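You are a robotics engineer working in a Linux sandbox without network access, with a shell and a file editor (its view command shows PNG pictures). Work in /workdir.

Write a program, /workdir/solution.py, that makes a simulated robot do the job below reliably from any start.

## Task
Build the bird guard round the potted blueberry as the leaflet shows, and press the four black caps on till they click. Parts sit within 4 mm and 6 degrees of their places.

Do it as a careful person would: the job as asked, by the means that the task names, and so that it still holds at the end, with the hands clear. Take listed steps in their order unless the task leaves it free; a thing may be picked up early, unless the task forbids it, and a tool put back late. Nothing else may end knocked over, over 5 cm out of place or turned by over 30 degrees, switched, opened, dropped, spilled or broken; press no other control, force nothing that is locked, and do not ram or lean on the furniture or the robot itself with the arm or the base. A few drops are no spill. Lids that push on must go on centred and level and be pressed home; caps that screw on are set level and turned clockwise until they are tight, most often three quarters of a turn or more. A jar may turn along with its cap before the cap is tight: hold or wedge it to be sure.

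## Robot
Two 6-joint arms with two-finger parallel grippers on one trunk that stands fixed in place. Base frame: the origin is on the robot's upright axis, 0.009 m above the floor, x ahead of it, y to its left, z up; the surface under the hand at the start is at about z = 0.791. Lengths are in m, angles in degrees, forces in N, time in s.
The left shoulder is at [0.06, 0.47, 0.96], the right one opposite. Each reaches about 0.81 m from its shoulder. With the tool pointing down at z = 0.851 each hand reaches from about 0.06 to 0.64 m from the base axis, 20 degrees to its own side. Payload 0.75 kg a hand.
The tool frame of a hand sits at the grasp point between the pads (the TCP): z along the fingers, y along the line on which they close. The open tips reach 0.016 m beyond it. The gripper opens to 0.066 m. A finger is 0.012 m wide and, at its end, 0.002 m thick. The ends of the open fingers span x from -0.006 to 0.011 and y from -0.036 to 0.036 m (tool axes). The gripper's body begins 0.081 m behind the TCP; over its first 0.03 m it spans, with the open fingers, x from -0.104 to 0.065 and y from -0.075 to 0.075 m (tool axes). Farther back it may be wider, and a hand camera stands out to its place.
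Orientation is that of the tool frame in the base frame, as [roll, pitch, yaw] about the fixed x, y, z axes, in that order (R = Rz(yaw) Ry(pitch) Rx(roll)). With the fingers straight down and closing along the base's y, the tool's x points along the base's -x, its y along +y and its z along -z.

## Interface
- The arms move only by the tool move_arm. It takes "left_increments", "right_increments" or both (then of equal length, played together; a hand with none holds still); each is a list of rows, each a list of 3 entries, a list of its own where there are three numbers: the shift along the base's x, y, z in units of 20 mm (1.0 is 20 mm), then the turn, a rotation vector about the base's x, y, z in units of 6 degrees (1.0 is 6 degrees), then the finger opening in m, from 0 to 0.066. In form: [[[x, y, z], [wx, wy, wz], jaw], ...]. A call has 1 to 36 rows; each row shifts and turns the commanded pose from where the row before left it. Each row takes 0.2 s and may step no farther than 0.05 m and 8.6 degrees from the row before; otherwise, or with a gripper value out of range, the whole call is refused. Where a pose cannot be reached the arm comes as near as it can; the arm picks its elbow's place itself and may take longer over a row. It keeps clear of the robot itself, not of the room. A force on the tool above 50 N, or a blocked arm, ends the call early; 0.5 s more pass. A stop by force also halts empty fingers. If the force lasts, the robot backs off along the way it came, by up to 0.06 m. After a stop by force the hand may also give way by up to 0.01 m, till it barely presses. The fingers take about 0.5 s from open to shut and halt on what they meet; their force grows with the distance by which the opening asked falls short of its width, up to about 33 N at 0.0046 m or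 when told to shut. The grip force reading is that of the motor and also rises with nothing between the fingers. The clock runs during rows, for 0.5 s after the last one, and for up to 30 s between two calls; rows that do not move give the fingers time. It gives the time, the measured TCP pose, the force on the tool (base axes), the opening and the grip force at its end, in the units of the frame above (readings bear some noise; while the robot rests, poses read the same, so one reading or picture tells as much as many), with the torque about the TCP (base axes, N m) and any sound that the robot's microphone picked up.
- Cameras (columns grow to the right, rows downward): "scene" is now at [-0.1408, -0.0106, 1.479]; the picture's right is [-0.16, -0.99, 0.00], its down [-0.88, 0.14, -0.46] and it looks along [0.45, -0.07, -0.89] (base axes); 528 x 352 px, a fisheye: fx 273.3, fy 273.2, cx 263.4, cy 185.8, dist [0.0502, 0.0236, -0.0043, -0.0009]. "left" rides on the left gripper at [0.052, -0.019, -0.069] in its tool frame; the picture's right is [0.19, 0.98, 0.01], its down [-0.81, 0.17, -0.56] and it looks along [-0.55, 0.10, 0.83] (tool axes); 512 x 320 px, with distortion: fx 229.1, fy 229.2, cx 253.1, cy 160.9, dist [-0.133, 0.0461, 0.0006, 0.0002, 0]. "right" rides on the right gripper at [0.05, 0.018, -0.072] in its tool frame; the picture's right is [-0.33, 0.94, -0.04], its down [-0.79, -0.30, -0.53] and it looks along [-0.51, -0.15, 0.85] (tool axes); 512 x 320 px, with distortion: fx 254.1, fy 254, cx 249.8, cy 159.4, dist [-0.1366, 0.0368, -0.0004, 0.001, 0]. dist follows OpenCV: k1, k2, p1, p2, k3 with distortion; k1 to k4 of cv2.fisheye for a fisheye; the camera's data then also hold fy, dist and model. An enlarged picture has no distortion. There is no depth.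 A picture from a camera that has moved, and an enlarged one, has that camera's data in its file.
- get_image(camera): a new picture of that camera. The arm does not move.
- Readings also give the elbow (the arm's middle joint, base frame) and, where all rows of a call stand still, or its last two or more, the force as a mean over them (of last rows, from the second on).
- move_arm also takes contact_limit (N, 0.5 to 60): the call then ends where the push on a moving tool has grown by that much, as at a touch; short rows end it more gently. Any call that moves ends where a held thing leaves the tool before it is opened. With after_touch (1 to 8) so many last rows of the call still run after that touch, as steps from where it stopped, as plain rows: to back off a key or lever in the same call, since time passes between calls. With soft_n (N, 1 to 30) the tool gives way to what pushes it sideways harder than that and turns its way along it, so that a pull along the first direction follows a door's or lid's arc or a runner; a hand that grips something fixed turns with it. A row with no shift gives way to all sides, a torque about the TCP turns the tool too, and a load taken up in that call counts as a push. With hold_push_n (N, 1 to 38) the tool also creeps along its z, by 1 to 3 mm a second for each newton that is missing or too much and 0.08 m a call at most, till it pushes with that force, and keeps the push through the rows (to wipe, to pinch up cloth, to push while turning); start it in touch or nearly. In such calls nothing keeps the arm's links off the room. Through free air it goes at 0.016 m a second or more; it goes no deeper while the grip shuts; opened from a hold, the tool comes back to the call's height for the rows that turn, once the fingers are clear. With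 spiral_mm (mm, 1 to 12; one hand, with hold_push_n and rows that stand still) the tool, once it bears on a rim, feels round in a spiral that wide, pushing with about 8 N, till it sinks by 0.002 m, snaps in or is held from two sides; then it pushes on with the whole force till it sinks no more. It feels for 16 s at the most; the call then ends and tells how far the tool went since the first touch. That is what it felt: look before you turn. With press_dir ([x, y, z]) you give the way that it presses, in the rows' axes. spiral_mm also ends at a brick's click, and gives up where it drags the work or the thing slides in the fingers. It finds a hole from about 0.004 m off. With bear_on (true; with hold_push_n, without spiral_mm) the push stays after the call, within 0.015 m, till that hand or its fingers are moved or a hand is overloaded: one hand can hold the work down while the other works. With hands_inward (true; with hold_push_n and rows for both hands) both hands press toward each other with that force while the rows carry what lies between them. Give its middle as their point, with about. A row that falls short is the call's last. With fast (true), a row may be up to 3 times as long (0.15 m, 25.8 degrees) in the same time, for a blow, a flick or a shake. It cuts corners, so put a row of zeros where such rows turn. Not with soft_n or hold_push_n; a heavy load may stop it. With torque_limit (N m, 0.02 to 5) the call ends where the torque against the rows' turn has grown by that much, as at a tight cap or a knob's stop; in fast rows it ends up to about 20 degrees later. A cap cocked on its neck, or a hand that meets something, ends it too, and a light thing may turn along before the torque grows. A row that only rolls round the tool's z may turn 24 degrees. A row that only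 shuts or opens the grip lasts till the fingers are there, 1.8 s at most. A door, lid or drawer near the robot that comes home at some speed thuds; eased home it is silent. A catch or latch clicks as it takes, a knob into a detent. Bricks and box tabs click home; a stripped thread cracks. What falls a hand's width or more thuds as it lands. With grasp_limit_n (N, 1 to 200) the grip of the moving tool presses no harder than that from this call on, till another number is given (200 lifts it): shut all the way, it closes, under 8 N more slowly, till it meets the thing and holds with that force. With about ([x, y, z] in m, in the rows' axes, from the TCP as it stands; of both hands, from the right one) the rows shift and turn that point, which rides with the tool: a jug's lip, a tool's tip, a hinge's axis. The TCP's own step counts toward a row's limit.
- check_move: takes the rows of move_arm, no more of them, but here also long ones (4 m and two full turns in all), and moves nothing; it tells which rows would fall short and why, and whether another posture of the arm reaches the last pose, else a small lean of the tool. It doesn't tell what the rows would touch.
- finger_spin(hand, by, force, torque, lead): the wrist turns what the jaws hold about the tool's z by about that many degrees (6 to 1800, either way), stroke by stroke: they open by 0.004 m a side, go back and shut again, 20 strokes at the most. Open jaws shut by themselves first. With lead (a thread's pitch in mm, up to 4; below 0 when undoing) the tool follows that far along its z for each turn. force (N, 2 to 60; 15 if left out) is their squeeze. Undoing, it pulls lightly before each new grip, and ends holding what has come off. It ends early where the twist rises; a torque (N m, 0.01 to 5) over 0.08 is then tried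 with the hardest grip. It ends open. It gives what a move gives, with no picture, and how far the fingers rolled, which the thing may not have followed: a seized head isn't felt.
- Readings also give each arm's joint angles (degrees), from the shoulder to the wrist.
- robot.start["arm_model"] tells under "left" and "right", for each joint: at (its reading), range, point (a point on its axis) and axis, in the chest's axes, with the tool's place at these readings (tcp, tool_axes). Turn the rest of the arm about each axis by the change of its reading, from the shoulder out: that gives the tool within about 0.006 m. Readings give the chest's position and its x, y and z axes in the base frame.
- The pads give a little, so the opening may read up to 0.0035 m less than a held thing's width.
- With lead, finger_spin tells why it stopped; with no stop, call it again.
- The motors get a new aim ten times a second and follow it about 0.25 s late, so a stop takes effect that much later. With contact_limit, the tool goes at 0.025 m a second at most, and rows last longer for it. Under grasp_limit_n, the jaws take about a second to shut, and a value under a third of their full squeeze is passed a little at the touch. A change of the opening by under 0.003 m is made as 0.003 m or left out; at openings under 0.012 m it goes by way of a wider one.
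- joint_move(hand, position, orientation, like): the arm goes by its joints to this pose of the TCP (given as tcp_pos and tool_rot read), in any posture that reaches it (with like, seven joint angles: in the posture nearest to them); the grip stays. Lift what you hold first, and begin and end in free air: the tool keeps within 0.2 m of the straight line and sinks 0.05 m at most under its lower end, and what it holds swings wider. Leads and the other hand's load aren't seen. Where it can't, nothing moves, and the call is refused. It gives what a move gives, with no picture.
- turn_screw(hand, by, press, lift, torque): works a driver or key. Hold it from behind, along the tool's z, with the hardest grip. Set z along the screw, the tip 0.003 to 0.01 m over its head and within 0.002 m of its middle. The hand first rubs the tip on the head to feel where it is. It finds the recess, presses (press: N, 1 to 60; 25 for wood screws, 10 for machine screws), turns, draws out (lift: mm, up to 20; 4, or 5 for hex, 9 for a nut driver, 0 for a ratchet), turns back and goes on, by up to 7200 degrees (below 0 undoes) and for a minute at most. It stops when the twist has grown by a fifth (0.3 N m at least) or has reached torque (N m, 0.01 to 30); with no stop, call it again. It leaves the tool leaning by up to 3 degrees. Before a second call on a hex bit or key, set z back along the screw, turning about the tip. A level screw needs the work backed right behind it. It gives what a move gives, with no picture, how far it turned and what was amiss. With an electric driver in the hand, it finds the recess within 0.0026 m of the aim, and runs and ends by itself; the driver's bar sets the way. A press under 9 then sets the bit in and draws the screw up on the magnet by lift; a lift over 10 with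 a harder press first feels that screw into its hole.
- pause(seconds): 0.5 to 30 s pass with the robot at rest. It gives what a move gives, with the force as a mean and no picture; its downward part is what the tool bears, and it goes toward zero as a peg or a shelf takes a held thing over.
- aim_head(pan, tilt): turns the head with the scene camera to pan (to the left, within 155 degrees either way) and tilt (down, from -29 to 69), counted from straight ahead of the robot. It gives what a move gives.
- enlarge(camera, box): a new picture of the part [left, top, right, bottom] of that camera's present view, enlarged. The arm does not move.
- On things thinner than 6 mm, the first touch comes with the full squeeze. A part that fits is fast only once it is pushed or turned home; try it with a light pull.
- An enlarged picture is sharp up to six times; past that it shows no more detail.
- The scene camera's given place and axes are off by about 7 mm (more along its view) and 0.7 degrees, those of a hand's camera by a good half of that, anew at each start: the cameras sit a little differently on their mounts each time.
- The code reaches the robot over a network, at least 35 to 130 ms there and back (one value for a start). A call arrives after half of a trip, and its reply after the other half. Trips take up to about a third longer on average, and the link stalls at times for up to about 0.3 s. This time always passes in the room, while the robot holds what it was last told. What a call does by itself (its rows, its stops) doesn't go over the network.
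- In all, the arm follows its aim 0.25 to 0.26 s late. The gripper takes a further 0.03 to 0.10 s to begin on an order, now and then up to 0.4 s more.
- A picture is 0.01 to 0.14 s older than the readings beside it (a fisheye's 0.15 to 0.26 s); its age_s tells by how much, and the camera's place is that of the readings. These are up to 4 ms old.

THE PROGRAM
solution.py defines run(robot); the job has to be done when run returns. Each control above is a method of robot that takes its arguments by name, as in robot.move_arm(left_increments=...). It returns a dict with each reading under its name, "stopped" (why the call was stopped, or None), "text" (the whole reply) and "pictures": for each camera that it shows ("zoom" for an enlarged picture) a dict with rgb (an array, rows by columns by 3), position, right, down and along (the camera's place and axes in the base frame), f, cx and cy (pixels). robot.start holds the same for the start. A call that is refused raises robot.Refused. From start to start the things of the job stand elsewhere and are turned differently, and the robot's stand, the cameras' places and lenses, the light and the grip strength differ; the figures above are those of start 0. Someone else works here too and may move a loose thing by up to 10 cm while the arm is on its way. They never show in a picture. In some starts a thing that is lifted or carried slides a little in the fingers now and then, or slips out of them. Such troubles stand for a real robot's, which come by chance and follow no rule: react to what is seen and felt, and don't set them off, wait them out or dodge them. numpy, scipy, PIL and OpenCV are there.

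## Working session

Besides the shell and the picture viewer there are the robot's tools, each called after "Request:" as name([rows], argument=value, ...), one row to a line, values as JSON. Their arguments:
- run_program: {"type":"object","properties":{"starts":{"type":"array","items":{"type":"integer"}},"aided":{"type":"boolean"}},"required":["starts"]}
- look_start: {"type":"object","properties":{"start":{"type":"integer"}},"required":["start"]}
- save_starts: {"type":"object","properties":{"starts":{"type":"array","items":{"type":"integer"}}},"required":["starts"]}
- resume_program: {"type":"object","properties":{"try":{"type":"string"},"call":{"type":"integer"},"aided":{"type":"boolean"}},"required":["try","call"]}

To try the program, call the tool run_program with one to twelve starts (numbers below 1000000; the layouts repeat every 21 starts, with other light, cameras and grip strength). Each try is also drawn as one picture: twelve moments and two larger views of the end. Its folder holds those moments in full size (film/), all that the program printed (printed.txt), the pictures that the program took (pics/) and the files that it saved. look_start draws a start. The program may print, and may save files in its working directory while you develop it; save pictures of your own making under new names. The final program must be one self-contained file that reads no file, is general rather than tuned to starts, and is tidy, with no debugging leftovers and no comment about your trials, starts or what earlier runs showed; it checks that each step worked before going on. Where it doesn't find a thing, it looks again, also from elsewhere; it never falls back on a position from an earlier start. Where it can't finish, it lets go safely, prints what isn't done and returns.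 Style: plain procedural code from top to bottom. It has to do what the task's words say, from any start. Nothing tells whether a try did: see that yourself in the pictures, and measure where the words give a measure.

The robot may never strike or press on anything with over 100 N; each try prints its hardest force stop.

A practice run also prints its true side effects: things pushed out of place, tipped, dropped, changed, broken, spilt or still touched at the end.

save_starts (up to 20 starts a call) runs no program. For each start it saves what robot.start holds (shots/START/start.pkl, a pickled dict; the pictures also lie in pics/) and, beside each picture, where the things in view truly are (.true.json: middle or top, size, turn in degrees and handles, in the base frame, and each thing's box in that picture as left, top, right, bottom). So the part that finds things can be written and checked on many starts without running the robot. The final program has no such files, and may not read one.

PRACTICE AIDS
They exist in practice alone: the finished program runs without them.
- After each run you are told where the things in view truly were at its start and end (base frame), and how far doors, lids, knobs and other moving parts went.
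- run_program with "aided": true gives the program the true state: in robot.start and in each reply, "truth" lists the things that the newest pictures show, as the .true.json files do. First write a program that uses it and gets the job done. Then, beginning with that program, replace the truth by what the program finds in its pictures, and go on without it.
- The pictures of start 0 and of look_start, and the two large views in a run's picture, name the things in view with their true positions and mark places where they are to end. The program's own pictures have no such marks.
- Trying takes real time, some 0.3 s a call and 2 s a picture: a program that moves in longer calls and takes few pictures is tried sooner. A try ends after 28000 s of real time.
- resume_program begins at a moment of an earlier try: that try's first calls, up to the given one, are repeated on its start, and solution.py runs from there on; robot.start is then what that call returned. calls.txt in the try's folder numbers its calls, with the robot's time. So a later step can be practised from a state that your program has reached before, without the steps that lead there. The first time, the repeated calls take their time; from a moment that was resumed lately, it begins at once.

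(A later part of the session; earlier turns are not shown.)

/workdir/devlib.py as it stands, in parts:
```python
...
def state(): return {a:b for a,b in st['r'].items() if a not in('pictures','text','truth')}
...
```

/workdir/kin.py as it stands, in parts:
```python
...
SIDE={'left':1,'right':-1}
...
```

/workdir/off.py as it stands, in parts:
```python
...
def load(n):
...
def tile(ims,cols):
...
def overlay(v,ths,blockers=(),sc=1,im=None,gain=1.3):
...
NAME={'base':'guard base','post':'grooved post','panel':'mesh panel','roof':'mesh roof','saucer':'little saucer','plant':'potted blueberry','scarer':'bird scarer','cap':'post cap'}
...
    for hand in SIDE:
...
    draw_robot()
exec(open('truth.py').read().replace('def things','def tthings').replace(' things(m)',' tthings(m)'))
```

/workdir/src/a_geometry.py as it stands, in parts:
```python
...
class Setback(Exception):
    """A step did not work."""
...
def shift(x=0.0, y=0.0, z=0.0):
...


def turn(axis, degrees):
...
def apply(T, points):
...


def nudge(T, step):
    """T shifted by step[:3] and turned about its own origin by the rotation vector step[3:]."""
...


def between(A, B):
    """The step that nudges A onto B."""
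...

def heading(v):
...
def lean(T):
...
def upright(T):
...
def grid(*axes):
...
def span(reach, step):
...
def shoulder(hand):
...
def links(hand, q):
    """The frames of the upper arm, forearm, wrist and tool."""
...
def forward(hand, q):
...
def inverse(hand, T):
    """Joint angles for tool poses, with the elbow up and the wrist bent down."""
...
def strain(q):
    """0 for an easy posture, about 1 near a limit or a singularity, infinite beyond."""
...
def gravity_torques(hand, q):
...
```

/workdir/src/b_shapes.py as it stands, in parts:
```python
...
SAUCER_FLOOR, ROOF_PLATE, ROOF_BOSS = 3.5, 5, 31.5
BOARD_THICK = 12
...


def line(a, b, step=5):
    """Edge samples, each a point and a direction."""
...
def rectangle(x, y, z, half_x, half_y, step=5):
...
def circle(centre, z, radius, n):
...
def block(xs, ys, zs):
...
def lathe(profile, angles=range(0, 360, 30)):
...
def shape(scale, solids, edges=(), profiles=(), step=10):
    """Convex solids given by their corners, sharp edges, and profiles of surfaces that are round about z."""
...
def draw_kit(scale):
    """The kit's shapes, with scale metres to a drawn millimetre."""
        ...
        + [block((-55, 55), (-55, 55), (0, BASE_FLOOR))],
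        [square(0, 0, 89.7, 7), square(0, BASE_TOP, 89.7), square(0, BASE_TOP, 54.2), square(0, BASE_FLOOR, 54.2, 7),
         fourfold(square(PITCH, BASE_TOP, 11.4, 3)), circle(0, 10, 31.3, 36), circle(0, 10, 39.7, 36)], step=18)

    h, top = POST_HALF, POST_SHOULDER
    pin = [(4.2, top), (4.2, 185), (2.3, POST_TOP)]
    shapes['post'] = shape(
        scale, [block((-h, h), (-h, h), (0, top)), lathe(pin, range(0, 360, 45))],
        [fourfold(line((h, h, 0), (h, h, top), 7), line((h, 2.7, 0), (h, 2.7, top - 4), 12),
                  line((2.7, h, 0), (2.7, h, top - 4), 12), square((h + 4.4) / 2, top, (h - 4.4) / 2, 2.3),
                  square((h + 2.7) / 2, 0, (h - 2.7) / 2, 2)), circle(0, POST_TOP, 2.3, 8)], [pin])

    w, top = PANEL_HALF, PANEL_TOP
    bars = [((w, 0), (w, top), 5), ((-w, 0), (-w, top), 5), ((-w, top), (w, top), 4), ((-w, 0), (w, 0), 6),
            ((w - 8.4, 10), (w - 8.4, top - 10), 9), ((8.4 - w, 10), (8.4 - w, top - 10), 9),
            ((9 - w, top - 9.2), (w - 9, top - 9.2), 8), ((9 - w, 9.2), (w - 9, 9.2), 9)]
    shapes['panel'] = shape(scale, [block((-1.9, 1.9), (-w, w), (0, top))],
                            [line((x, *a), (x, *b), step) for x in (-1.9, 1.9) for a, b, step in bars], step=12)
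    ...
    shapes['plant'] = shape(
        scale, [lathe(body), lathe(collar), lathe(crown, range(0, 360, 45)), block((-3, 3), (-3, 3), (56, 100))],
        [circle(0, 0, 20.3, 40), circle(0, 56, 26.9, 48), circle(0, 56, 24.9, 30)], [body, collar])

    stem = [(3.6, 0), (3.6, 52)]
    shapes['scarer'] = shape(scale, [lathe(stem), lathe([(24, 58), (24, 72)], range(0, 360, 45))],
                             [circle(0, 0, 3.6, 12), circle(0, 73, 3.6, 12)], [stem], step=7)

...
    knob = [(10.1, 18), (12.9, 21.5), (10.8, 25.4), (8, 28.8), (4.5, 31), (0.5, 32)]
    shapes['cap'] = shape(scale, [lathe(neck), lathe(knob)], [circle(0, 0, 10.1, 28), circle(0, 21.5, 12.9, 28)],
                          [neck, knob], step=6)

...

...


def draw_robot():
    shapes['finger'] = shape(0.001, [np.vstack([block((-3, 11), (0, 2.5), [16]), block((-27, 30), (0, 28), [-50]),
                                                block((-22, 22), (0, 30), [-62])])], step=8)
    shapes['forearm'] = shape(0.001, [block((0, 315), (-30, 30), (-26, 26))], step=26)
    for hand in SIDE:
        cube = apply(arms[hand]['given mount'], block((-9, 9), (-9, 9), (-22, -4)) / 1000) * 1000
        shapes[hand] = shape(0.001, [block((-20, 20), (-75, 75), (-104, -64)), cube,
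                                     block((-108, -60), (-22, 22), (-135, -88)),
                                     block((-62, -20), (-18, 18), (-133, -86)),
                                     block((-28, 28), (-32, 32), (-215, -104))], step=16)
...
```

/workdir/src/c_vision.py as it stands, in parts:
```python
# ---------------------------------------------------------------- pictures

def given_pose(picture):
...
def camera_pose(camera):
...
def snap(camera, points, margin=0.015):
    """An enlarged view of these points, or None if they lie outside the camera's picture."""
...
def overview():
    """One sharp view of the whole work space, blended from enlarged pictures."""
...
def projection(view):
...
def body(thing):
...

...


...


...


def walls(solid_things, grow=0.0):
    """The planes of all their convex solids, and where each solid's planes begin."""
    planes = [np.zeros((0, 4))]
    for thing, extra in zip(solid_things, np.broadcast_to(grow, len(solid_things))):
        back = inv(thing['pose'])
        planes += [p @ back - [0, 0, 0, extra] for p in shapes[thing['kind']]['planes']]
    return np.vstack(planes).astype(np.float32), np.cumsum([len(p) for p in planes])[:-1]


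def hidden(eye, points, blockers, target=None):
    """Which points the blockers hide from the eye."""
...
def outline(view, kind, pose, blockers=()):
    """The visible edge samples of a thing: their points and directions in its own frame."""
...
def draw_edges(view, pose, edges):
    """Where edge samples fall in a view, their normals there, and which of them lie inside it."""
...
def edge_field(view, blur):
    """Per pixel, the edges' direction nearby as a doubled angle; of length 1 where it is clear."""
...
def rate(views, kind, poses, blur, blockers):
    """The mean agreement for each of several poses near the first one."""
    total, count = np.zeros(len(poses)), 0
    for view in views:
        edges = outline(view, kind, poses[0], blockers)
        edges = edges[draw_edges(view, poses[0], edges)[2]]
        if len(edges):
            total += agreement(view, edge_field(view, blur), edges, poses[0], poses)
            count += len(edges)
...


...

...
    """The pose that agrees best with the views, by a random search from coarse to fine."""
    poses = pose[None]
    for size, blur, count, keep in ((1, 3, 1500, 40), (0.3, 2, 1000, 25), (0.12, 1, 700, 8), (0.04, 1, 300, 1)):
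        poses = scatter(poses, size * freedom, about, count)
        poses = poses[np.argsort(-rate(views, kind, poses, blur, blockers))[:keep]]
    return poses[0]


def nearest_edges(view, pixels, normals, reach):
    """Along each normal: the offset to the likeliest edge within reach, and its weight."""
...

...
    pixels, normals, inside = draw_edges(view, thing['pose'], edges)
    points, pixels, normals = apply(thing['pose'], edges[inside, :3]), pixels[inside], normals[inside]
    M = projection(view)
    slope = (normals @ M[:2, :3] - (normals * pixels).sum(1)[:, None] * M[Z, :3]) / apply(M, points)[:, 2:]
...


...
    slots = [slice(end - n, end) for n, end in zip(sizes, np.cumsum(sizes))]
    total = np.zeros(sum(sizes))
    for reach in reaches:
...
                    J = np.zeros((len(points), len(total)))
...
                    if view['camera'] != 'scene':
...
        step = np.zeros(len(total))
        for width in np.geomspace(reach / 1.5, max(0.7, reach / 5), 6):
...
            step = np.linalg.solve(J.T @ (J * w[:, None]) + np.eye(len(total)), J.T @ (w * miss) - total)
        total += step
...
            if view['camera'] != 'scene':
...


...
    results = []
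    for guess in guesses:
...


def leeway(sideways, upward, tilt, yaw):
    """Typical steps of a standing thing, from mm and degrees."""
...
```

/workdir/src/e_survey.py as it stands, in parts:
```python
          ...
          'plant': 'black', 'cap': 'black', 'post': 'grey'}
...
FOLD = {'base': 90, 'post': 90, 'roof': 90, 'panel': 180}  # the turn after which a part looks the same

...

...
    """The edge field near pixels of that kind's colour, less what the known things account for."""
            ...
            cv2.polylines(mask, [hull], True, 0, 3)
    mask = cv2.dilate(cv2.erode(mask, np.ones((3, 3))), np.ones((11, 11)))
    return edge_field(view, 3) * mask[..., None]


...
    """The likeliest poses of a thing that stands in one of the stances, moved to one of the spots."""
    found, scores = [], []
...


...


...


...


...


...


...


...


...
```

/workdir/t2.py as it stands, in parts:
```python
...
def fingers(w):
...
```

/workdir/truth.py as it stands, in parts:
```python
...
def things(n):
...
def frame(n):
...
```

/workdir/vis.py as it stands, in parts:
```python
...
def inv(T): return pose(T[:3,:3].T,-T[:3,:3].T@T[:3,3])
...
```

View /workdir/v/a.png

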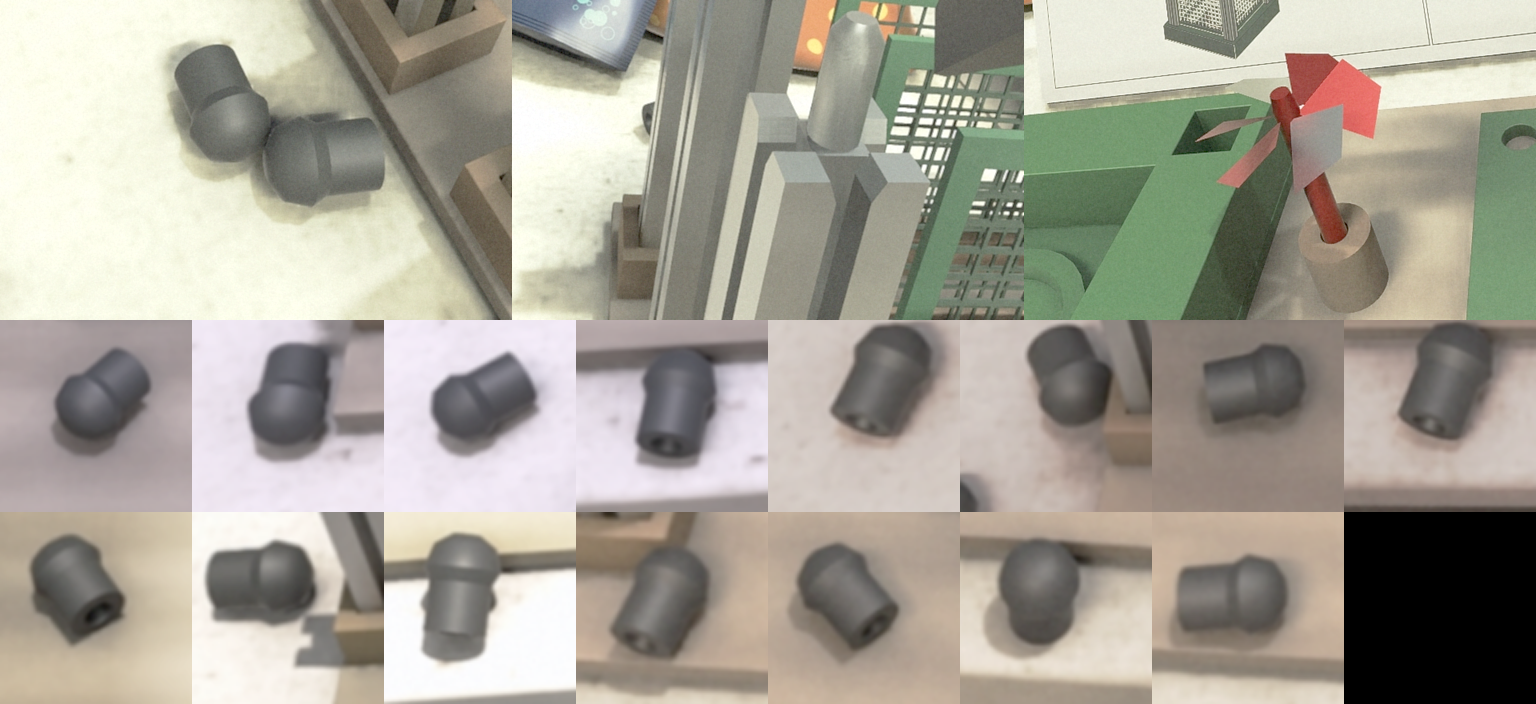

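```bash
cd /workdir && python3 - <<'E'
s=open('src/b_shapes.py').read()
s=s.replace("""    shapes['post holder'] = shape(scale, [block((-18, 18), (-18, 18), (0, 21))])
""","").replace("""    shapes['panel holder'] = shape(scale, [block((-8, 8), (-53, 53), (0, 17))])
""","").replace("""    socket = [(11.2, 0), (11.2, 20.6)]
    shapes['scarer holder'] = shape(scale, [lathe(socket)], [circle(0, 0, 11.2, 24), circle(0, 20.6, 11.2, 24)],
                                    [socket])
""","")
s=s.replace("""BOARD_THICK = 12
""","""BOARD_THICK = 12
HOLDERS = {'post': [(-100 + 70.3 * i, 312) for i in range(4)],  # fixed to the board, from its middle
           'panel': [(-30.6 + 48.6 * i, 195.8) for i in range(4)],
           'scarer': [(70.6, -120.8)]}
""")
s=s.replace("""line((h, h, 0), (h, h, top)), line((h, 2.7, 0), (h, 2.7, top - 4), 7),
                  line((2.7, h, 0), (2.7, h, top - 4), 7),""","""line((h, h, 0), (h, h, top), 7), line((h, 2.7, 0), (h, 2.7, top - 4), 12),
                  line((2.7, h, 0), (2.7, h, top - 4), 12),""")
s=s.replace("[(10.1, 18), (12.9, 21.5), (8, 29), (2, 31.7)]","[(10.1, 18), (12.9, 21.5), (10.8, 25.4), (8, 28.8), (4.5, 31), (0.5, 32)]")
s=s.replace("""    neck, knob = [(10.1, 0), (10.1, 18)], ""","""    neck = [(10.1, 0), (10.1, 18)]
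    knob = """)
a=s.index("    shapes['board'] =");b=s.index("def draw_robot")
s=s[:a]+'''    solids = [block((-150, 150), (-333, 333), (-BOARD_THICK, 0))]
    edges = [rectangle(0, 0, z, 150.2, 333.1, 8) for z in (0, -BOARD_THICK)]
    for kind, half_x, half_y, top in (('post', 18.3, 18.3, 20.6), ('panel', 8, 53, 18), ('scarer', 10, 10, 20.6)):
        for x, y in HOLDERS[kind]:
            solids.append(block((x - half_x, x + half_x), (y - half_y, y + half_y), (0, top)))
            edges += [rectangle(x, y, top, half_x, half_y)] * (kind == 'post')
    shapes['board'] = shape(scale, solids, edges, step=60)

    # Seen from the board: the bench, and the room kept for the leaflet and for what stands behind and beside it.
    leaflet = np.vstack([block((162, 600), (-430, 90), [-12]), block((205, 600), (-430, 90), [270])])
    shapes['bench'] = shape(scale, [block((-230, 900), (-900, 900), (-200, -BOARD_THICK)), leaflet,
                                    block((280, 900), (-900, 900), (-12, 400)), block((-190, 900), (445, 900), (-12, 65)),
                                    block((-190, 900), (540, 900), (-12, 325)),
                                    block((-190, 900), (-900, -425), (-12, 325))], step=300)


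'''+s[b:]
s+='''    shapes['stand'] = shape(0.001, [block((-300, 190), (-600, 600), (500, 850)),
                                    block((-300, -40), (-100, 100), (850, 1600))], step=300)
'''
open('src/b_shapes.py','w').write(s)

s=open('src/c_vision.py').read()
a=s.index("def fit(");b=s.index("def leeway")
s=s[:a]+'''def edge_equations(view, thing, blockers, reach):
    """For the thing's visible edge samples: place, pixels moved per metre, offset to the edge seen, and weight."""
    edges = outline(view, thing['kind'], thing['pose'], without(blockers, thing))
    pixels, normals, inside = draw_edges(view, thing['pose'], edges)
    points, pixels, normals = apply(thing['pose'], edges[inside, :3]), pixels[inside], normals[inside]
    M = projection(view)
    slope = (normals @ M[:2, :3] - (normals * pixels).sum(1)[:, None] * M[Z, :3]) / apply(M, points)[:, 2:]
    return points, slope, *(nearest_edges(view, pixels, normals, reach) if len(points) else ([], []))


def fit(views, groups, blockers, reaches=(3, 2, 2)):
    """Move rigid groups of things onto their edges. Each group comes with its typical steps."""
    play = np.repeat([0.0006, 0.003], 3)  # of a hand's camera
    sizes = [len(freedom) for _, freedom in groups] + [6 * (v['camera'] != 'scene') for v in views]
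    slots = [slice(end - n, end) for n, end in zip(sizes, np.cumsum(sizes))]
    total = np.zeros(sum(sizes))
    for reach in reaches:
        equations = [(np.zeros((0, len(total))), [], [])]
        for view, view_slot in zip(views, slots[len(groups):]):
            for (group, freedom), slot in zip(groups, slots):
                for thing in group:
                    points, slope, miss, weight = edge_equations(view, thing, blockers, reach)
                    J = np.zeros((len(points), len(total)))
                    J[:, slot] = np.c_[slope, np.cross(points - group[0]['pose'][:3, 3], slope)] @ freedom.T
                    if view['camera'] != 'scene':
                        J[:, view_slot] = -np.c_[slope, np.cross(points - view['eye'][:3, 3], slope)] * play
                    equations.append((J, miss, weight))
        J, miss, weight = (np.concatenate(column) for column in zip(*equations))
        step = np.zeros(len(total))
        for width in np.geomspace(reach / 1.5, max(0.7, reach / 5), 6):
            w = 0.3 * weight / (1 + ((J @ step - miss) / width) ** 2) ** 2
            step = np.linalg.solve(J.T @ (J * w[:, None]) + np.eye(len(total)), J.T @ (w * miss) - total)
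        total += step
        for (group, freedom), slot in zip(groups, slots):
            move_group(group, nudge(group[0]['pose'], step[slot] @ freedom))
        for view, slot in zip(views, slots[len(groups):]):
            if view['camera'] != 'scene':
                view['eye'] = nudge(view['eye'], step[slot] * play)


def best_match(views, kind, guesses, freedom, blockers, about=None):
    """Search round each guess; give the best pose, and its agreement with the views from about 0 to 1."""
    results = []
    for guess in guesses:
        pivot = apply(guess, shapes[kind]['middle']) if about is None else about
        steps = freedom + np.c_[np.cross(freedom[:, 3:], guess[:3, 3] - pivot), np.zeros((len(freedom), 3))]
        for start, favour in ((home_in(views, kind, guess, freedom, blockers, pivot), 0), (guess, 0.01)):
            thing, copies = {'kind': kind, 'pose': start}, [dict(view) for view in views]
            fit(copies, [([thing], steps)], blockers)
            results.append((thing['pose'], rate(copies, kind, thing['pose'][None], 1, blockers)[0] + favour))
    return max(results, key=lambda result: result[1])


'''+s[b:]
s=s.replace("""def home_in(views, kind, pose, freedom, blockers, about=None):""","def home_in(views, kind, pose, freedom, blockers, about):").replace("""    about = apply(pose, shapes[kind]['middle']) if about is None else about
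    poses = pose[None]""","    poses = pose[None]").replace("blur, blockers)[0])[:keep]]","blur, blockers))[:keep]]").replace("return total / max(count, 15), count","return total / max(count, 25)").replace(" near the first one, and the number of samples seen."," near the first one.")
s=s.replace('''def walls(''','''def middle_of(thing):
    return apply(thing['pose'], shapes[thing['kind']]['middle'])


def without(group, *left_out):
    return [t for t in group if not any(t is other for other in left_out)]


def move_group(group, pose):
    """Give the first thing this pose; the others go along."""
    move = pose @ inv(group[0]['pose'])
    for thing in group:
        thing['pose'] = move @ thing['pose']


def walls(''',1)
open('src/c_vision.py','w').write(s)
E
cat > src/d_motion.py <<'E'
# ---------------------------------------------------------------- driving the arms

OPEN = 0.066
REST = np.array([0, -42, 103, 0, 92, 0.0])
SAG = np.array([0, 0.18, 0.12, 0.7, 0.4, 0])  # degrees that a joint hangs below its command per N m


def friction(hand, q):
    """By how many degrees each joint stops short of its command."""
    return np.array([0.08, 0.15 + 0.1 * abs(gravity_torques(hand, q)[1]), 0.3, 0.15, 0.15, 0.02])


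def reading_error(hand, q):
    """True joint angles less their readings."""
    return arms[hand]['offsets'] + arms[hand]['flex'] * gravity_torques(hand, q)


def read_pose(reply, hand):
    T = shift(*reply[hand + '_tcp_pos'])
    T[:3, :3] = Rotation.from_euler('xyz', reply[hand + '_tool_rot'], degrees=True).as_matrix()
    return T


def take_readings(reply):
    state['reply'] = reply
    for hand, arm in arms.items():
        arm['read'] = inverse(hand, read_pose(reply, hand))
        arm['q'] = arm['read'] + reading_error(hand, arm['read'])
        arm['width'] = reply[hand + '_gripper_width']
        if arm['held']:
            arm['held']['pose'] = tool_pose(hand) @ inv(arm['grip'])


def tool_pose(hand):
    return forward(hand, arms[hand]['q'])


def resting_command(hand):
    """The joint command that would hold the arm where it is, were there no friction."""
    q = arms[hand]['read']
    return q - SAG * gravity_torques(hand, q)


def send(hand, commands, **options):
    """Move through these joint commands, a row for each."""
    arm, rows = arms[hand], []
    last = forward(hand, arm['command'])
    for q in commands:
        step = between(last, forward(hand, q))
        last = forward(hand, q)
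        n = int(max(np.linalg.norm(step[:3]) / 0.049, np.degrees(np.linalg.norm(step[3:])) / 8.5)) + 1
        rows += [[(step[:3] / n / 0.02).tolist(), (np.degrees(step[3:]) / n / 6).tolist(), float(arm['jaw'])]] * n
    arm['command'] = commands[-1]
    for i in range(0, len(rows), 36):
        reply = state['robot'].move_arm(**{hand + '_increments': rows[i:i + 36]}, **options)
        take_readings(reply)
        state['clicks'] += 'click' in reply['text']
        if reply['stopped'] or 'out of reach' in reply['text']:
            arm['command'] = resting_command(hand)
            raise Setback(f"the {hand} arm was stopped ({reply['stopped'] or 'out of reach'})")


def drive(hand, path, free=True):
    """Follow true joint angles, allowing for sag and friction. In free air, learn from where the arm ends up."""
    arm, commands = arms[hand], []
    last = arm['q'] if free else arm['aim']
    lead = np.clip(arm['command'] - resting_command(hand), -friction(hand, last), friction(hand, last)) \
        if free else arm['lead']
    for q in path:
        moving = np.abs(q - last) > 0.06
        lead = np.where(moving, friction(hand, q) * np.sign(q - last), lead)
        last = np.where(moving, q, last)
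        read = q - reading_error(hand, q)
        commands.append(read - SAG * gravity_torques(hand, read) + lead)
    arm['aim'], arm['lead'] = path[-1], lead
    send(hand, commands)
    if free:
        arm['command'] = arm['command'] + 0.5 * np.clip(arm['q'] - path[-1], -1.5, 1.5)


def straight(hand, poses, step):
    """Joint angles along straight lines from the first tool pose through the others."""
    way = []
    for A, B in zip(poses, poses[1:]):
        d = between(A, B)
        n = int(max(np.linalg.norm(d[:3]), 0.15 * np.linalg.norm(d[3:])) / step) + 1
        way += [nudge(A, d * (i + 1) / n) for i in range(n)]
    path = inverse(hand, np.array(way))
    if path[:, 2].min() < 17 or path[:, 4].min() < 6 or np.abs(np.diff([arms[hand]['q'], *path], axis=0)).max() > 60:
        raise Setback(f'the {hand} arm cannot go straight there')
    return path


def glide(hand, *poses, step=0.008):
    drive(hand, straight(hand, [tool_pose(hand), *poses], step))


def feel(hand, *poses, step=0.003):
    """Glide on from the last aim while in touch with something."""
    drive(hand, straight(hand, [forward(hand, arms[hand]['aim']), *poses], step), free=False)


def settle(hand, pose, within, point=(0, 0, 0), height=0.002):
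    """Correct the tool's pose till this point of it is within that distance sideways and that height."""
    for _ in range(5):
        miss = apply(tool_pose(hand), point) - apply(pose, point)
        if np.linalg.norm(miss[:2]) < within and abs(miss[Z]) < height \
                and np.linalg.norm(between(tool_pose(hand), pose)[3:]) < 0.005 + 10 * within:
            return
        glide(hand, shift(z=miss[Z] * (abs(miss[Z]) < height)) @ pose)


def set_jaw(hand, opening, **options):
    arms[hand]['jaw'] = min(opening, OPEN)
    send(hand, [arms[hand]['command']], **options)


# ---------------------------------------------------------------- keeping clear

def gripper_things(hand, tool, opening):
    finger = shift(y=opening / 2)
    return [{'kind': kind, 'pose': pose, 'hand': hand} for kind, pose in
            (('finger', tool @ finger), ('finger', tool @ np.diag([1, -1, 1, 1]) @ finger), (hand, tool))]


def arm_things(hand, q=None, opening=None):
    _, fore, _, tool = links(hand, arms[hand]['q'] if q is None else q)
    return gripper_things(hand, tool, arms[hand]['width'] if opening is None else opening) \
        + [{'kind': 'forearm', 'pose': fore, 'hand': hand}]


def cloud(group):
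    return np.vstack([body(t) for t in group])


def barrier(group):
    return (np.array([middle_of(t) for t in group], np.float32),
            np.array([shapes[t['kind']]['radius'] for t in group]), [walls([t]) for t in group])


def surroundings(*left_out):
    return without(things, *left_out) + state['room']


def gap(points, obstacles, enough=0.03):
    """The least distance from the points to a barrier, or enough if it is more."""
    middles, radii, solids = obstacles
    points = np.float32(points)
    near = (points ** 2).sum(1)[:, None] - 2 * points @ middles.T + (middles ** 2).sum(1) < (radii + enough) ** 2
    for i in np.flatnonzero(near.any(0)):
        planes, first = solids[i]
        distances = points[near[:, i]] @ planes[:, :3].T + planes[:, 3]
        enough = min(enough, np.maximum.reduceat(distances, first, axis=1).min())
    return enough


def stride(hand, a, b):
    """Roughly how far the hand travels between two postures."""
    poses = forward(hand, np.linspace(a, b, 5))
    marks = poses[:, :3] @ np.array([[0, 0, 0, 1], [0.25, 0, 0, 1], [0, 0.25, 0, 1], [0, 0, -0.25, 1]]).T
    return np.linalg.norm(np.diff(marks, axis=0), axis=1).sum(0).max() + 1e-6


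def route(hand, goal):
    """Postures that lead to the goal clear of everything, or None."""
    arm = arms[hand]
    held, start = arm['held'], arm['q']
    obstacles = barrier(surroundings(held) + arm_things(OTHER[hand]))

    def room(q):
        moving = arm_things(hand, q, max(arm['width'], arm['jaw']))
        if held:
            moving.append({'kind': held['kind'], 'pose': moving[2]['pose'] @ inv(arm['grip'])})
            if held['kind'] == 'plant' and lean(moving[-1]['pose']) > max(18, lean(held['pose']) + 2):
                return -1
        return gap(cloud(moving), obstacles)

    ends = [(forward(hand, q)[:3, 3], room(q) - 0.002) for q in (start, goal)]

    def clear(a, b):
        for q in chance.permutation(np.linspace(a, b, int(stride(hand, a, b) / 0.015) + 2)):
            tcp = forward(hand, q)[:3, 3]
            if room(q) < min(0.02, *(free + 0.15 * np.linalg.norm(tcp - end) for end, free in ends)):
                return False
        return True

    def raised(q, other, boldness):
        q = q + chance.uniform(0, boldness, 6) * (other - q)
        up = chance.uniform(0, 10 + 45 * boldness)
        bend = up * chance.uniform(-0.2, 1.2)
        q = q + [0, -up, bend, 0, (up - bend) * np.cos(np.radians(q[3])), 0]
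        return np.clip(q, [-100, -65, 30, -165, 14, -165], [120, 66, 150, 165, 115, 165])

    if ends[1][1] < -0.004:
        return None
    if clear(start, goal):
        return [start, goal]
    for boldness in np.linspace(0.1, 1, 300):
        a, b = raised(start, goal, boldness), raised(goal, start, boldness)
        if clear(a, b) and clear(start, a) and clear(b, goal):
            return [start, a, b, goal]
    return None


def travel(hand, goal, opening=None):
    """Go to a posture by a clear way; the other arm makes room if need be."""
    arm, other = arms[hand], OTHER[hand]
    if opening is not None:
        arm['jaw'] = opening
    way = route(hand, goal)
    if way is None and goal is not REST and not arms[other]['held']:
        rest(other)
        way = route(hand, goal)
    if way is None:
        raise Setback(f'the {hand} arm finds no clear way')
    reached = np.cumsum([0] + [stride(hand, a, b) for a, b in zip(way, way[1:])])
    rows = int(reached[-1] / (0.026 if arm['held'] else 0.034)) + 3
    pace = np.minimum(np.minimum(np.arange(rows) + 1, np.arange(rows, 0, -1)), 3)
    progress = np.cumsum(pace) / pace.sum() * reached[-1]
    drive(hand, np.transpose([np.interp(progress, reached, joint) for joint in np.transpose(way)]))


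def rest(hand):
    if np.abs(arms[hand]['q'] - REST).max() > 8:
        travel(hand, REST)


def viewpoints(hand, target, headings, tilts, distances, rolls=(0,)):
    """Postures in which the hand's camera sees the target past the fingers."""
    mount = arms[hand]['mount']
    bearing, tilt, distance, roll = grid(headings, tilts, distances, rolls)
    sight = shift(*target) @ turn(Z, bearing) @ turn(Y, 180 - tilt) @ turn(Z, roll) @ shift(z=-distance)
    postures = inverse(hand, sight @ turn(Y, lean(mount) - 15) @ shift(*-mount[:3, 3]))
    return postures[strain(postures) < 0.5]


def look(points, cameras=('scene', 'left', 'right'), margin=0.015):
    """Enlarged views of the points from those cameras that see enough of them."""
    views = []
    for camera in cameras:
        eye = camera_pose(camera)[:3, 3]
        seen = points[~hidden(eye, points, arm_things('left') + arm_things('right'))]
        if len(seen) > 0.1 * len(points) and (camera == 'scene' or np.linalg.norm(seen.mean(0) - eye) < 0.5):
            views.append(snap(camera, seen, margin))
    return [view for view in views if view]


def blockers(*left_out):
    return without(things, *left_out) + arm_things('left') + arm_things('right')
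E
python3 - <<'E'
s=open('/workdir/src/e_survey.py').read()
s=s[:s.index("def best_match")]
s=s.replace("def sweep(view, kind, stances, spots, known, count=4):","def sweep(view, field, kind, stances, spots, count):").replace("""    field = coloured_field(view, kind, 3, known)
""","").replace("def coloured_field(view, kind, blur, known):","def coloured_field(view, kind, known):").replace("np.ones((2 * blur + 5, 2 * blur + 5))","np.ones((11, 11))").replace("edge_field(view, blur) * mask","edge_field(view, 3) * mask").replace("stances, shifted to one","stances, moved to one")
s+='''def mm(length):
    """A length of the kit, from its drawing."""
    return np.multiply(length, state['scale'])


def guard():
    """The base and what has been built on it."""
    return [t for t in things if t.get('fitted')]


def loose(kind):
    return [t for t in things if t['kind'] == kind and not t.get('fitted')]


def floor_height(points):
    """The height of the board or bench under each point."""
    board = state['board']['pose']
    on_board = (np.abs(apply(inv(board), points)[..., :2]) < mm([150, 333])).all(-1)
    return board[Z, 3] - mm(BOARD_THICK) * ~on_board


def bench_spots(step):
    """Places all over the board and the bench round it."""
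    x, y = grid(np.arange(-0.21, 0.28, step), np.arange(-0.45, 0.5, step))
    points = apply(state['board']['pose'], np.c_[x, y, 0 * x])
    return shift(points[:, X], points[:, Y], floor_height(points))


def stances(kind):
    """The ways in which a part can stand or lie on a level top."""
    if kind == 'cap':
        lying = turn(Z, np.arange(0, 360, 15)) @ shift(z=mm(11.7)) @ turn(Y, 84) @ shift(z=-mm(16))
        return np.concatenate([lying, [np.eye(4)]])
    return turn(Z, np.arange(0, FOLD.get(kind, 1), 15 if kind == 'post' else 4))


def find_base(view):
    """Find the base and the board, and level the scene camera by the board."""
    state['white'] = np.float32(np.percentile(view['image'][300:800:4, ::4], 80, axis=(0, 1)))
    spots = shift(*grid(0.5 + span(0.2, 0.005), span(0.3, 0.005), [state['board height']]))
    guesses = sweep(view, coloured_field(view, 'base', []), 'base', turn(Z, span(44, 4)), spots, 3)
    pose, score = best_match([view], 'base', guesses, leeway(8, 8, 0.3, 2), [])
    base = {'kind': 'base', 'pose': pose, 'fitted': True}
    spots = shift(*pose[:3, 3]) @ shift(*grid(span(0.13, 0.004), span(0.13, 0.004)))
    guesses = sweep(view, edge_field(view, 3), 'board', turn(Z, span(16, 1)), spots, 4)
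    pose, board_score = best_match([view], 'board', guesses, leeway(3, 2, 0.4, 0.5), [base])
    if score < 0.55 or board_score < 0.3:
        raise Setback('the base was not found on its board')
    state['board'] = {'kind': 'board', 'pose': pose}
    things[:] = [base, state['board']]
    correct_head(view, upright(pose) @ inv(pose))
    base['pose'] = upright(base['pose'])
    fit([view], [([base], leeway(3, 3, 0, 1))], [])


def correct_head(view, move):
    """Move the scene camera, and along with it all that it has seen."""
    state['head error'], view['eye'] = move @ state['head error'], move @ view['eye']
    move_group(things, move @ things[0]['pose'])
    state['room'] = [{'kind': 'stand', 'pose': np.eye(4)}, {'kind': 'bench', 'pose': state['board']['pose']}]


def find_parts(view, kind):
    """Find the loose parts of a kind afresh: first in the board's holders, then anywhere on the bench."""
    things[:] = without(things, *[t for t in loose(kind) if all(t is not arm['held'] for arm in arms.values())])
    wanted = COUNT.get(kind, 1) - sum(t['kind'] == kind for t in things)
    for x, y in HOLDERS.get(kind, []):
        guess = state['board']['pose'] @ shift(mm(x), mm(y))
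        freedom = np.diag([0.001, 0.006, 0.0005, 0, 0.02, 0.01]) if kind == 'panel' else leeway(1, 0.5, 0.3, 2)
        pose, score = best_match([view], kind, [guess], freedom, blockers())
        if wanted and score > SURE[kind] and np.linalg.norm(pose[:3, 3] - guess[:3, 3]) < 0.02:
            things.append({'kind': kind, 'pose': pose})
            wanted -= 1
    for _ in range(wanted):
        field = coloured_field(view, kind, without(things, state['board']))
        guesses = sweep(view, field, kind, stances(kind), bench_spots(0.004), 5)
        pose, score = best_match([view], kind, guesses, standing_leeway(kind), blockers())
        if score < SURE[kind]:
            break
        things.append({'kind': kind, 'pose': pose})


def standing_leeway(kind):
    return leeway(2.5, 0.5, *{'cap': (4, 8), 'post': (0.3, 6), 'panel': (1.5, 2)}.get(kind, (0.3, 2)))


# ---------------------------------------------------------------- calibration

def sight_base(hand):
    """The base's pose in the frame of the hand's camera, or None."""
    base = things[0]
    view = snap(hand, body(base), 0.035)
    if view is None:
        return None
    eye = view['eye']
    ray = turn(X, 15)
    about_ray = eye @ ray @ turn(Z, span(9, 3)) @ inv(eye @ ray)
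    a, b, c = grid(span(8, 0.4), span(8, 0.4), span(0.016, 0.016))
    guesses = sweep(view, edge_field(view, 3), 'base', about_ray @ base['pose'],
                    eye @ turn(X, a) @ turn(Y, b) @ shift(z=c) @ inv(eye), 2)
    view['camera'] = 'scene'  # holds the camera still in the fit
    seen = {'kind': 'base', 'pose': best_match([view], 'base', guesses, leeway(4, 4, 1.5, 1.5), arm_things(hand))[0]}
    fit([view], [([seen], leeway(20, 20, 5, 5))], arm_things(hand))
    return inv(eye) @ seen['pose'] if rate([view], 'base', seen['pose'][None], 1, arm_things(hand))[0] > 0.45 else None


def tour(hand, count):
    """Sight the base from postures that differ as much as they can."""
    target = middle_of(things[0])
    bearing = heading(target - shoulder(hand))
    choice = viewpoints(hand, target, bearing + span(75, 25), (15, 28, 40, 52), (0.3, 0.36, 0.42), span(120, 40))
    obstacles = barrier(surroundings() + arm_things(OTHER[hand]))
    choice = np.array([q for q in choice if gap(cloud(arm_things(hand, q, OPEN)), obstacles) > 0.02])
    scaled = choice * [2, 3, 2, 1, 1.5, 0.6]
    chosen = [chance.integers(len(choice))]
    while len(chosen) < count:
        chosen.append(np.linalg.norm(scaled[:, None] - scaled[chosen], axis=2).min(1).argmax())
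    sightings = []
    while chosen:
        nearest = min(chosen, key=lambda i: stride(hand, arms[hand]['q'], choice[i]))
        chosen.remove(nearest)
        travel(hand, choice[nearest], OPEN)
        seen = sight_base(hand)
        if seen is not None:
            sightings.append((hand, arms[hand]['read'], seen))
    rest(hand)
    return sightings


def solve_calibration(sightings):
    """Set the joint offsets, flex and camera mounts that explain the sightings; give the base's pose and scale."""
    per_arm = np.r_[1, 1, 1, 3, 3, 4, 0, 0.08, 0.1, 0.5, 0.5, 0, [0.003] * 3, [0.005] * 3]
    spread = np.r_[per_arm, per_arm, 0.03, 0.03, 0.03, 0.03, 0.04]

    def adopt(x):
        x = x * spread
        for arm, own in zip(arms.values(), (x[:18], x[18:36])):
            arm['offsets'], arm['flex'], arm['mount'] = own[:6], own[6:12], nudge(arm['given mount'], own[12:])
        return nudge(things[0]['pose'], [*x[36:39], 0, 0, x[39]]), 1 + x[40]

    def misses(x):
        base, growth = adopt(x)
        rows = []
        for hand, q, seen in sightings:
            eye = forward(hand, q + reading_error(hand, q)) @ arms[hand]['mount']
            rows.append(between(base, eye @ shift(*(growth - 1) * seen[:3, 3]) @ seen) / np.repeat([0.0005, 0.003], 3))
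        return np.r_[np.ravel(rows), x]

    solution = least_squares(misses, least_squares(misses, np.zeros(len(spread))).x, loss='soft_l1', f_scale=2)
    if np.median(np.abs(solution.fun)) > 2:
        raise Setback('the views of the base do not agree')
    return adopt(solution.x)


def calibrate():
    """Gauge both arms, all cameras and the kit's size on the base."""
    find_base(overview())
    shapes['kit'] = shape(0.001, [block((-230, 300), (-450, 450), (0, 210))], step=300)
    state['room'].append({'kind': 'kit', 'pose': state['board']['pose']})
    sightings = []
    for hand in SIDE:
        own = tour(hand, 9)
        if len(own) < 7:
            own += tour(hand, 7)
        if len(own) < 6:
            raise Setback(f'the {hand} camera does not make out the base')
        sightings += own
    pose, growth = solve_calibration(sightings)
    take_readings(state['reply'])
    draw_kit(state['scale'] * growth)
    state['board height'] = pose[Z, 3]
    view = overview()
    find_base(view)
    correct_head(view, pose @ inv(things[0]['pose']))
    state['board']['pose'][Z, 3] = pose[Z, 3]
    fit([view], [([state['board']], leeway(2, 0, 0, 0.3))], things)
    return view
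'''
s=s.replace("FOLD = ","""COUNT = {'post': 4, 'panel': 4, 'cap': 4}
SURE = {'base': 0.5, 'saucer': 0.55, 'plant': 0.5, 'post': 0.45, 'panel': 0.45, 'roof': 0.45, 'cap': 0.5, 'scarer': 0.4}
FOLD = """,1)
open('/workdir/src/e_survey.py','w').write(s)
E
cat > /workdir/src/h_main.py <<'E'
# ---------------------------------------------------------------- the job

def wake(robot):
    """Take the first readings, raise both arms out of the view and turn the head to the bench."""
    start = robot.start
    state.update({'robot': robot, 'lens': dict(start['pictures']), 'head error': np.eye(4), 'clicks': 0,
                  'board height': 0.81})
    for hand in SIDE:
        mount = inv(read_pose(start, hand)) @ given_pose(start['pictures'][hand])
        arms[hand] = {'offsets': np.zeros(6), 'flex': np.zeros(6), 'given mount': mount, 'mount': mount,
                      'jaw': OPEN, 'held': None}
    take_readings(start)
    draw_robot()
    draw_kit(0.00102)
    for hand, arm in arms.items():
        arm['command'] = resting_command(hand)
        drawn_in = np.r_[arm['q'][0], REST[1:5], arm['q'][5]]
        drive(hand, np.vstack([np.linspace(a, b, int(stride(hand, a, b) / 0.03) + 2)[1:]
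                               for a, b in ((arm['q'], drawn_in), (drawn_in, REST))]))
    take_readings(robot.aim_head(pan=0, tilt=45))
    take_readings(robot.pause(seconds=0.5))
    state['lens']['scene'] = robot.get_image(camera='scene')['pictures']['scene']
E
cd /workdir; cat >> off.py <<'E'
def fake_arms(n=4):
    s=pickle.load(open(f'shots/{n}/start.pkl','rb'))
    for hand in SIDE:
        mount=inv(read_pose(s,hand))@given_pose(s['pictures'][hand])
        arms[hand]={'offsets':np.zeros(6),'flex':np.zeros(6),'given mount':mount,'mount':mount,'jaw':OPEN,'held':None,'q':REST.copy(),'width':OPEN}
    draw_robot()
exec(open('truth.py').read().replace('def things','def tthings').replace(' things(m)',' tthings(m)'))
E
cat > t10.py <<'E'
exec(open('off.py').read())
ims=[];fake_arms();bm=best_match
def best_match(*a,**k):
    r=bm(*a,**k);SC.append(r[1]);return r
for n in map(int,sys.argv[1:]):
    T=load(n);v=overview();SC=[]
    c,z,yaw,k,R,_=frame(n);t0=time.time();draw_kit(k/1000);state['board height']=z
    find_base(v);B=things[0]['pose'];correct_head(v,shift(*c,z)@turn(Z,heading(B[:3,0]))@inv(B));s='%d base %s %s %.1fs'%(n,np.array(SC),between(things[0]['pose'],things[1]['pose'])*1000,time.time()-t0)
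    state['board']['pose'][Z,3]=z;fit([v],[([state['board']],leeway(2,0,0,.3))],things)
    for kind in('saucer','plant','roof','scarer','post','panel','cap'):
        t0=time.time();SC=[];find_parts(v,kind);s+='\n   '+kind+str(np.array(SC))
        for t in loose(kind):
            e=min((middle_of(t)-u['centre'] for u in T if u['name']==NAME[kind]),key=np.linalg.norm);s+='(%d,%d,%d)'%tuple((1000*e).round())
        if time.time()-t0>1.5:s+=' %.1fs'%(time.time()-t0)
    print(s.replace('\n  ','',4));ims.append(overlay(v,things,things)[230:900,150:1540])
cv2.imwrite('v/a.png',tile(ims[:2],1))
E
python3 t10.py 0 3 33 2 7 13 16 18
```

```text
0 base [0.88 0.68] [-34.27  -3.37  -4.55  -0.     0.     0.31] 0.9s saucer[0.92](2,0,0) plant[0.84](5,0,-1) roof[0.69](3,-1,-1) scarer[0.53](9,-2,0)
   post[0.77 0.74 0.68 0.7 ](3,-2,-1)(3,-2,-1)(2,-2,-2)(3,-1,-1)
   panel[0.54 0.72 0.83 0.87](22,2,-1)(4,-2,0)(4,-2,0)(3,-2,0)
   cap[0.72 0.68 0.65 0.66](3,-2,0)(3,-2,0)(4,-2,0)(-3,-2,3) 2.2s
3 base [0.88 0.67] [-34.86  -4.17  -4.46   0.     0.     1.1 ] 0.9s saucer[0.93](2,2,0) plant[0.84](4,1,0) roof[0.68](3,1,-1) scarer[0.5](8,-1,0)
   post[0.76 0.71 0.69 0.72](5,0,0)(5,-1,-1)(6,-1,-1)(4,-1,-1)
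   panel[0.83 0.82 0.85 0.82](5,0,0)(4,-1,0)(4,0,0)(6,-1,-1)
   cap[0.74 0.66 0.61 0.49](4,-1,-2)(3,-1,0)(-10,1,-2) 2.2s
33 base [0.85 0.62] [-37.52   1.08  -2.96  -0.    -0.     1.71] 1.0s saucer[0.9](4,-3,0) plant[0.83](7,-5,1) roof[0.71](7,-2,0) scarer[0.55](5,-1,0)
   post[0.75 0.72 0.62 0.67](-5,-4,0)(-5,-3,0)(-6,0,0)(-5,0,0)
   panel[0.77 0.7  0.79 0.82](-4,-2,1)(-3,-1,1)(-2,-1,1)(-4,0,1)
   cap[0.78 0.76 0.74 0.6 ](-2,-4,0)(-3,-3,1)(0,-4,-1)(-6,-4,0) 2.4s
2 base [0.87 0.62] [-34.77  -1.72  -5.53  -0.    -0.    -0.15] 0.8s saucer[0.87](2,0,-1) plant[0.76](2,1,2) roof[0.67](1,-1,0) scarer[0.51](4,-3,0)
   post[0.75 0.7  0.67 0.66](3,-1,-1)(4,-2,-1)(4,-2,-1)(4,-2,-1)
   panel[0.82 0.68 0.79 0.83](2,-2,0)(4,-2,-1)(5,-2,0)(4,-3,0)
   cap[0.77 0.63 0.61 0.57](5,-1,0)(2,-1,-1)(1,0,0)(3,-1,0) 2.4s
7 base [0.85 0.6 ] [-37.04   0.32  -2.13   0.    -0.     2.06] 1.0s saucer[0.89](2,-1,0) plant[0.79](0,-2,1) roof[0.67](2,-2,0) scarer[0.5](3,-2,0)
   post[0.76 0.66 0.67 0.61](3,0,0)(3,-1,0)(3,-1,-1)(2,-3,-1)
   panel[0.79 0.62 0.67 0.82](4,0,0)(3,-1,-1)(2,-2,0)(4,-2,-1)
   cap[0.81 0.71 0.54 0.48](5,0,-1)(1,0,-1)(-187,-313,15) 2.5s
13 base [0.87 0.63] [-34.12   1.18  -3.4    0.     0.     4.06] 0.8s saucer[0.9](5,-2,0) plant[0.85](11,-2,0) roof[0.7](7,0,0) scarer[0.5](6,0,-1)
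   post[0.72 0.73 0.64 0.7 ](-5,-4,-1)(-6,-3,-1)(-7,-1,-1)(-7,-1,-2)
   panel[0.76 0.69 0.74 0.84](-2,-1,-1)(-4,-1,-1)(-5,-1,-1)(-4,0,-1)
   cap[0.81 0.79 0.72 0.56](-6,-5,1)(-2,-4,-1)(-9,-7,3)(117,-269,2) 2.7s
16 base [0.89 0.63] [-35.58   0.97  -4.96  -0.    -0.    10.58] 0.8s saucer[0.92](1,0,0) plant[0.83](4,2,0) roof[0.74](5,-1,1) scarer[0.46](8,-2,1)
   post[0.72 0.74 0.7  0.66](-5,-4,-2)(-6,-3,-1)(-5,-2,-1)(-4,-1,-1)
   panel[0.75 0.58 0.7  0.84](-2,-2,0)(-2,-2,0)(0,-1,-1)(0,-1,0)
   cap[0.83 0.78 0.66 0.55](-2,-5,0)(-5,-8,-2)(-2,-3,0)(230,-206,14) 2.4s
18 base [0.89 0.63] [-34.44  -2.67  -4.29   0.    -0.    -0.23] 0.9s saucer[0.91](0,-2,0) plant[0.86](5,-1,1) roof[0.69](2,-1,0) scarer[0.56](6,-2,0)
   post[0.73 0.71 0.64 0.68](0,-3,0)(0,-3,0)(-1,-3,0)(0,-1,-2)
   panel[0.83 0.74 0.84 0.87](1,-2,-1)(2,-1,-1)(0,-3,0)(1,-1,-1)
   cap[0.71 0.68 0.68 0.54](-2,-4,-1)(1,-3,0)(1,-5,0)(253,-152,14) 2.5s
```

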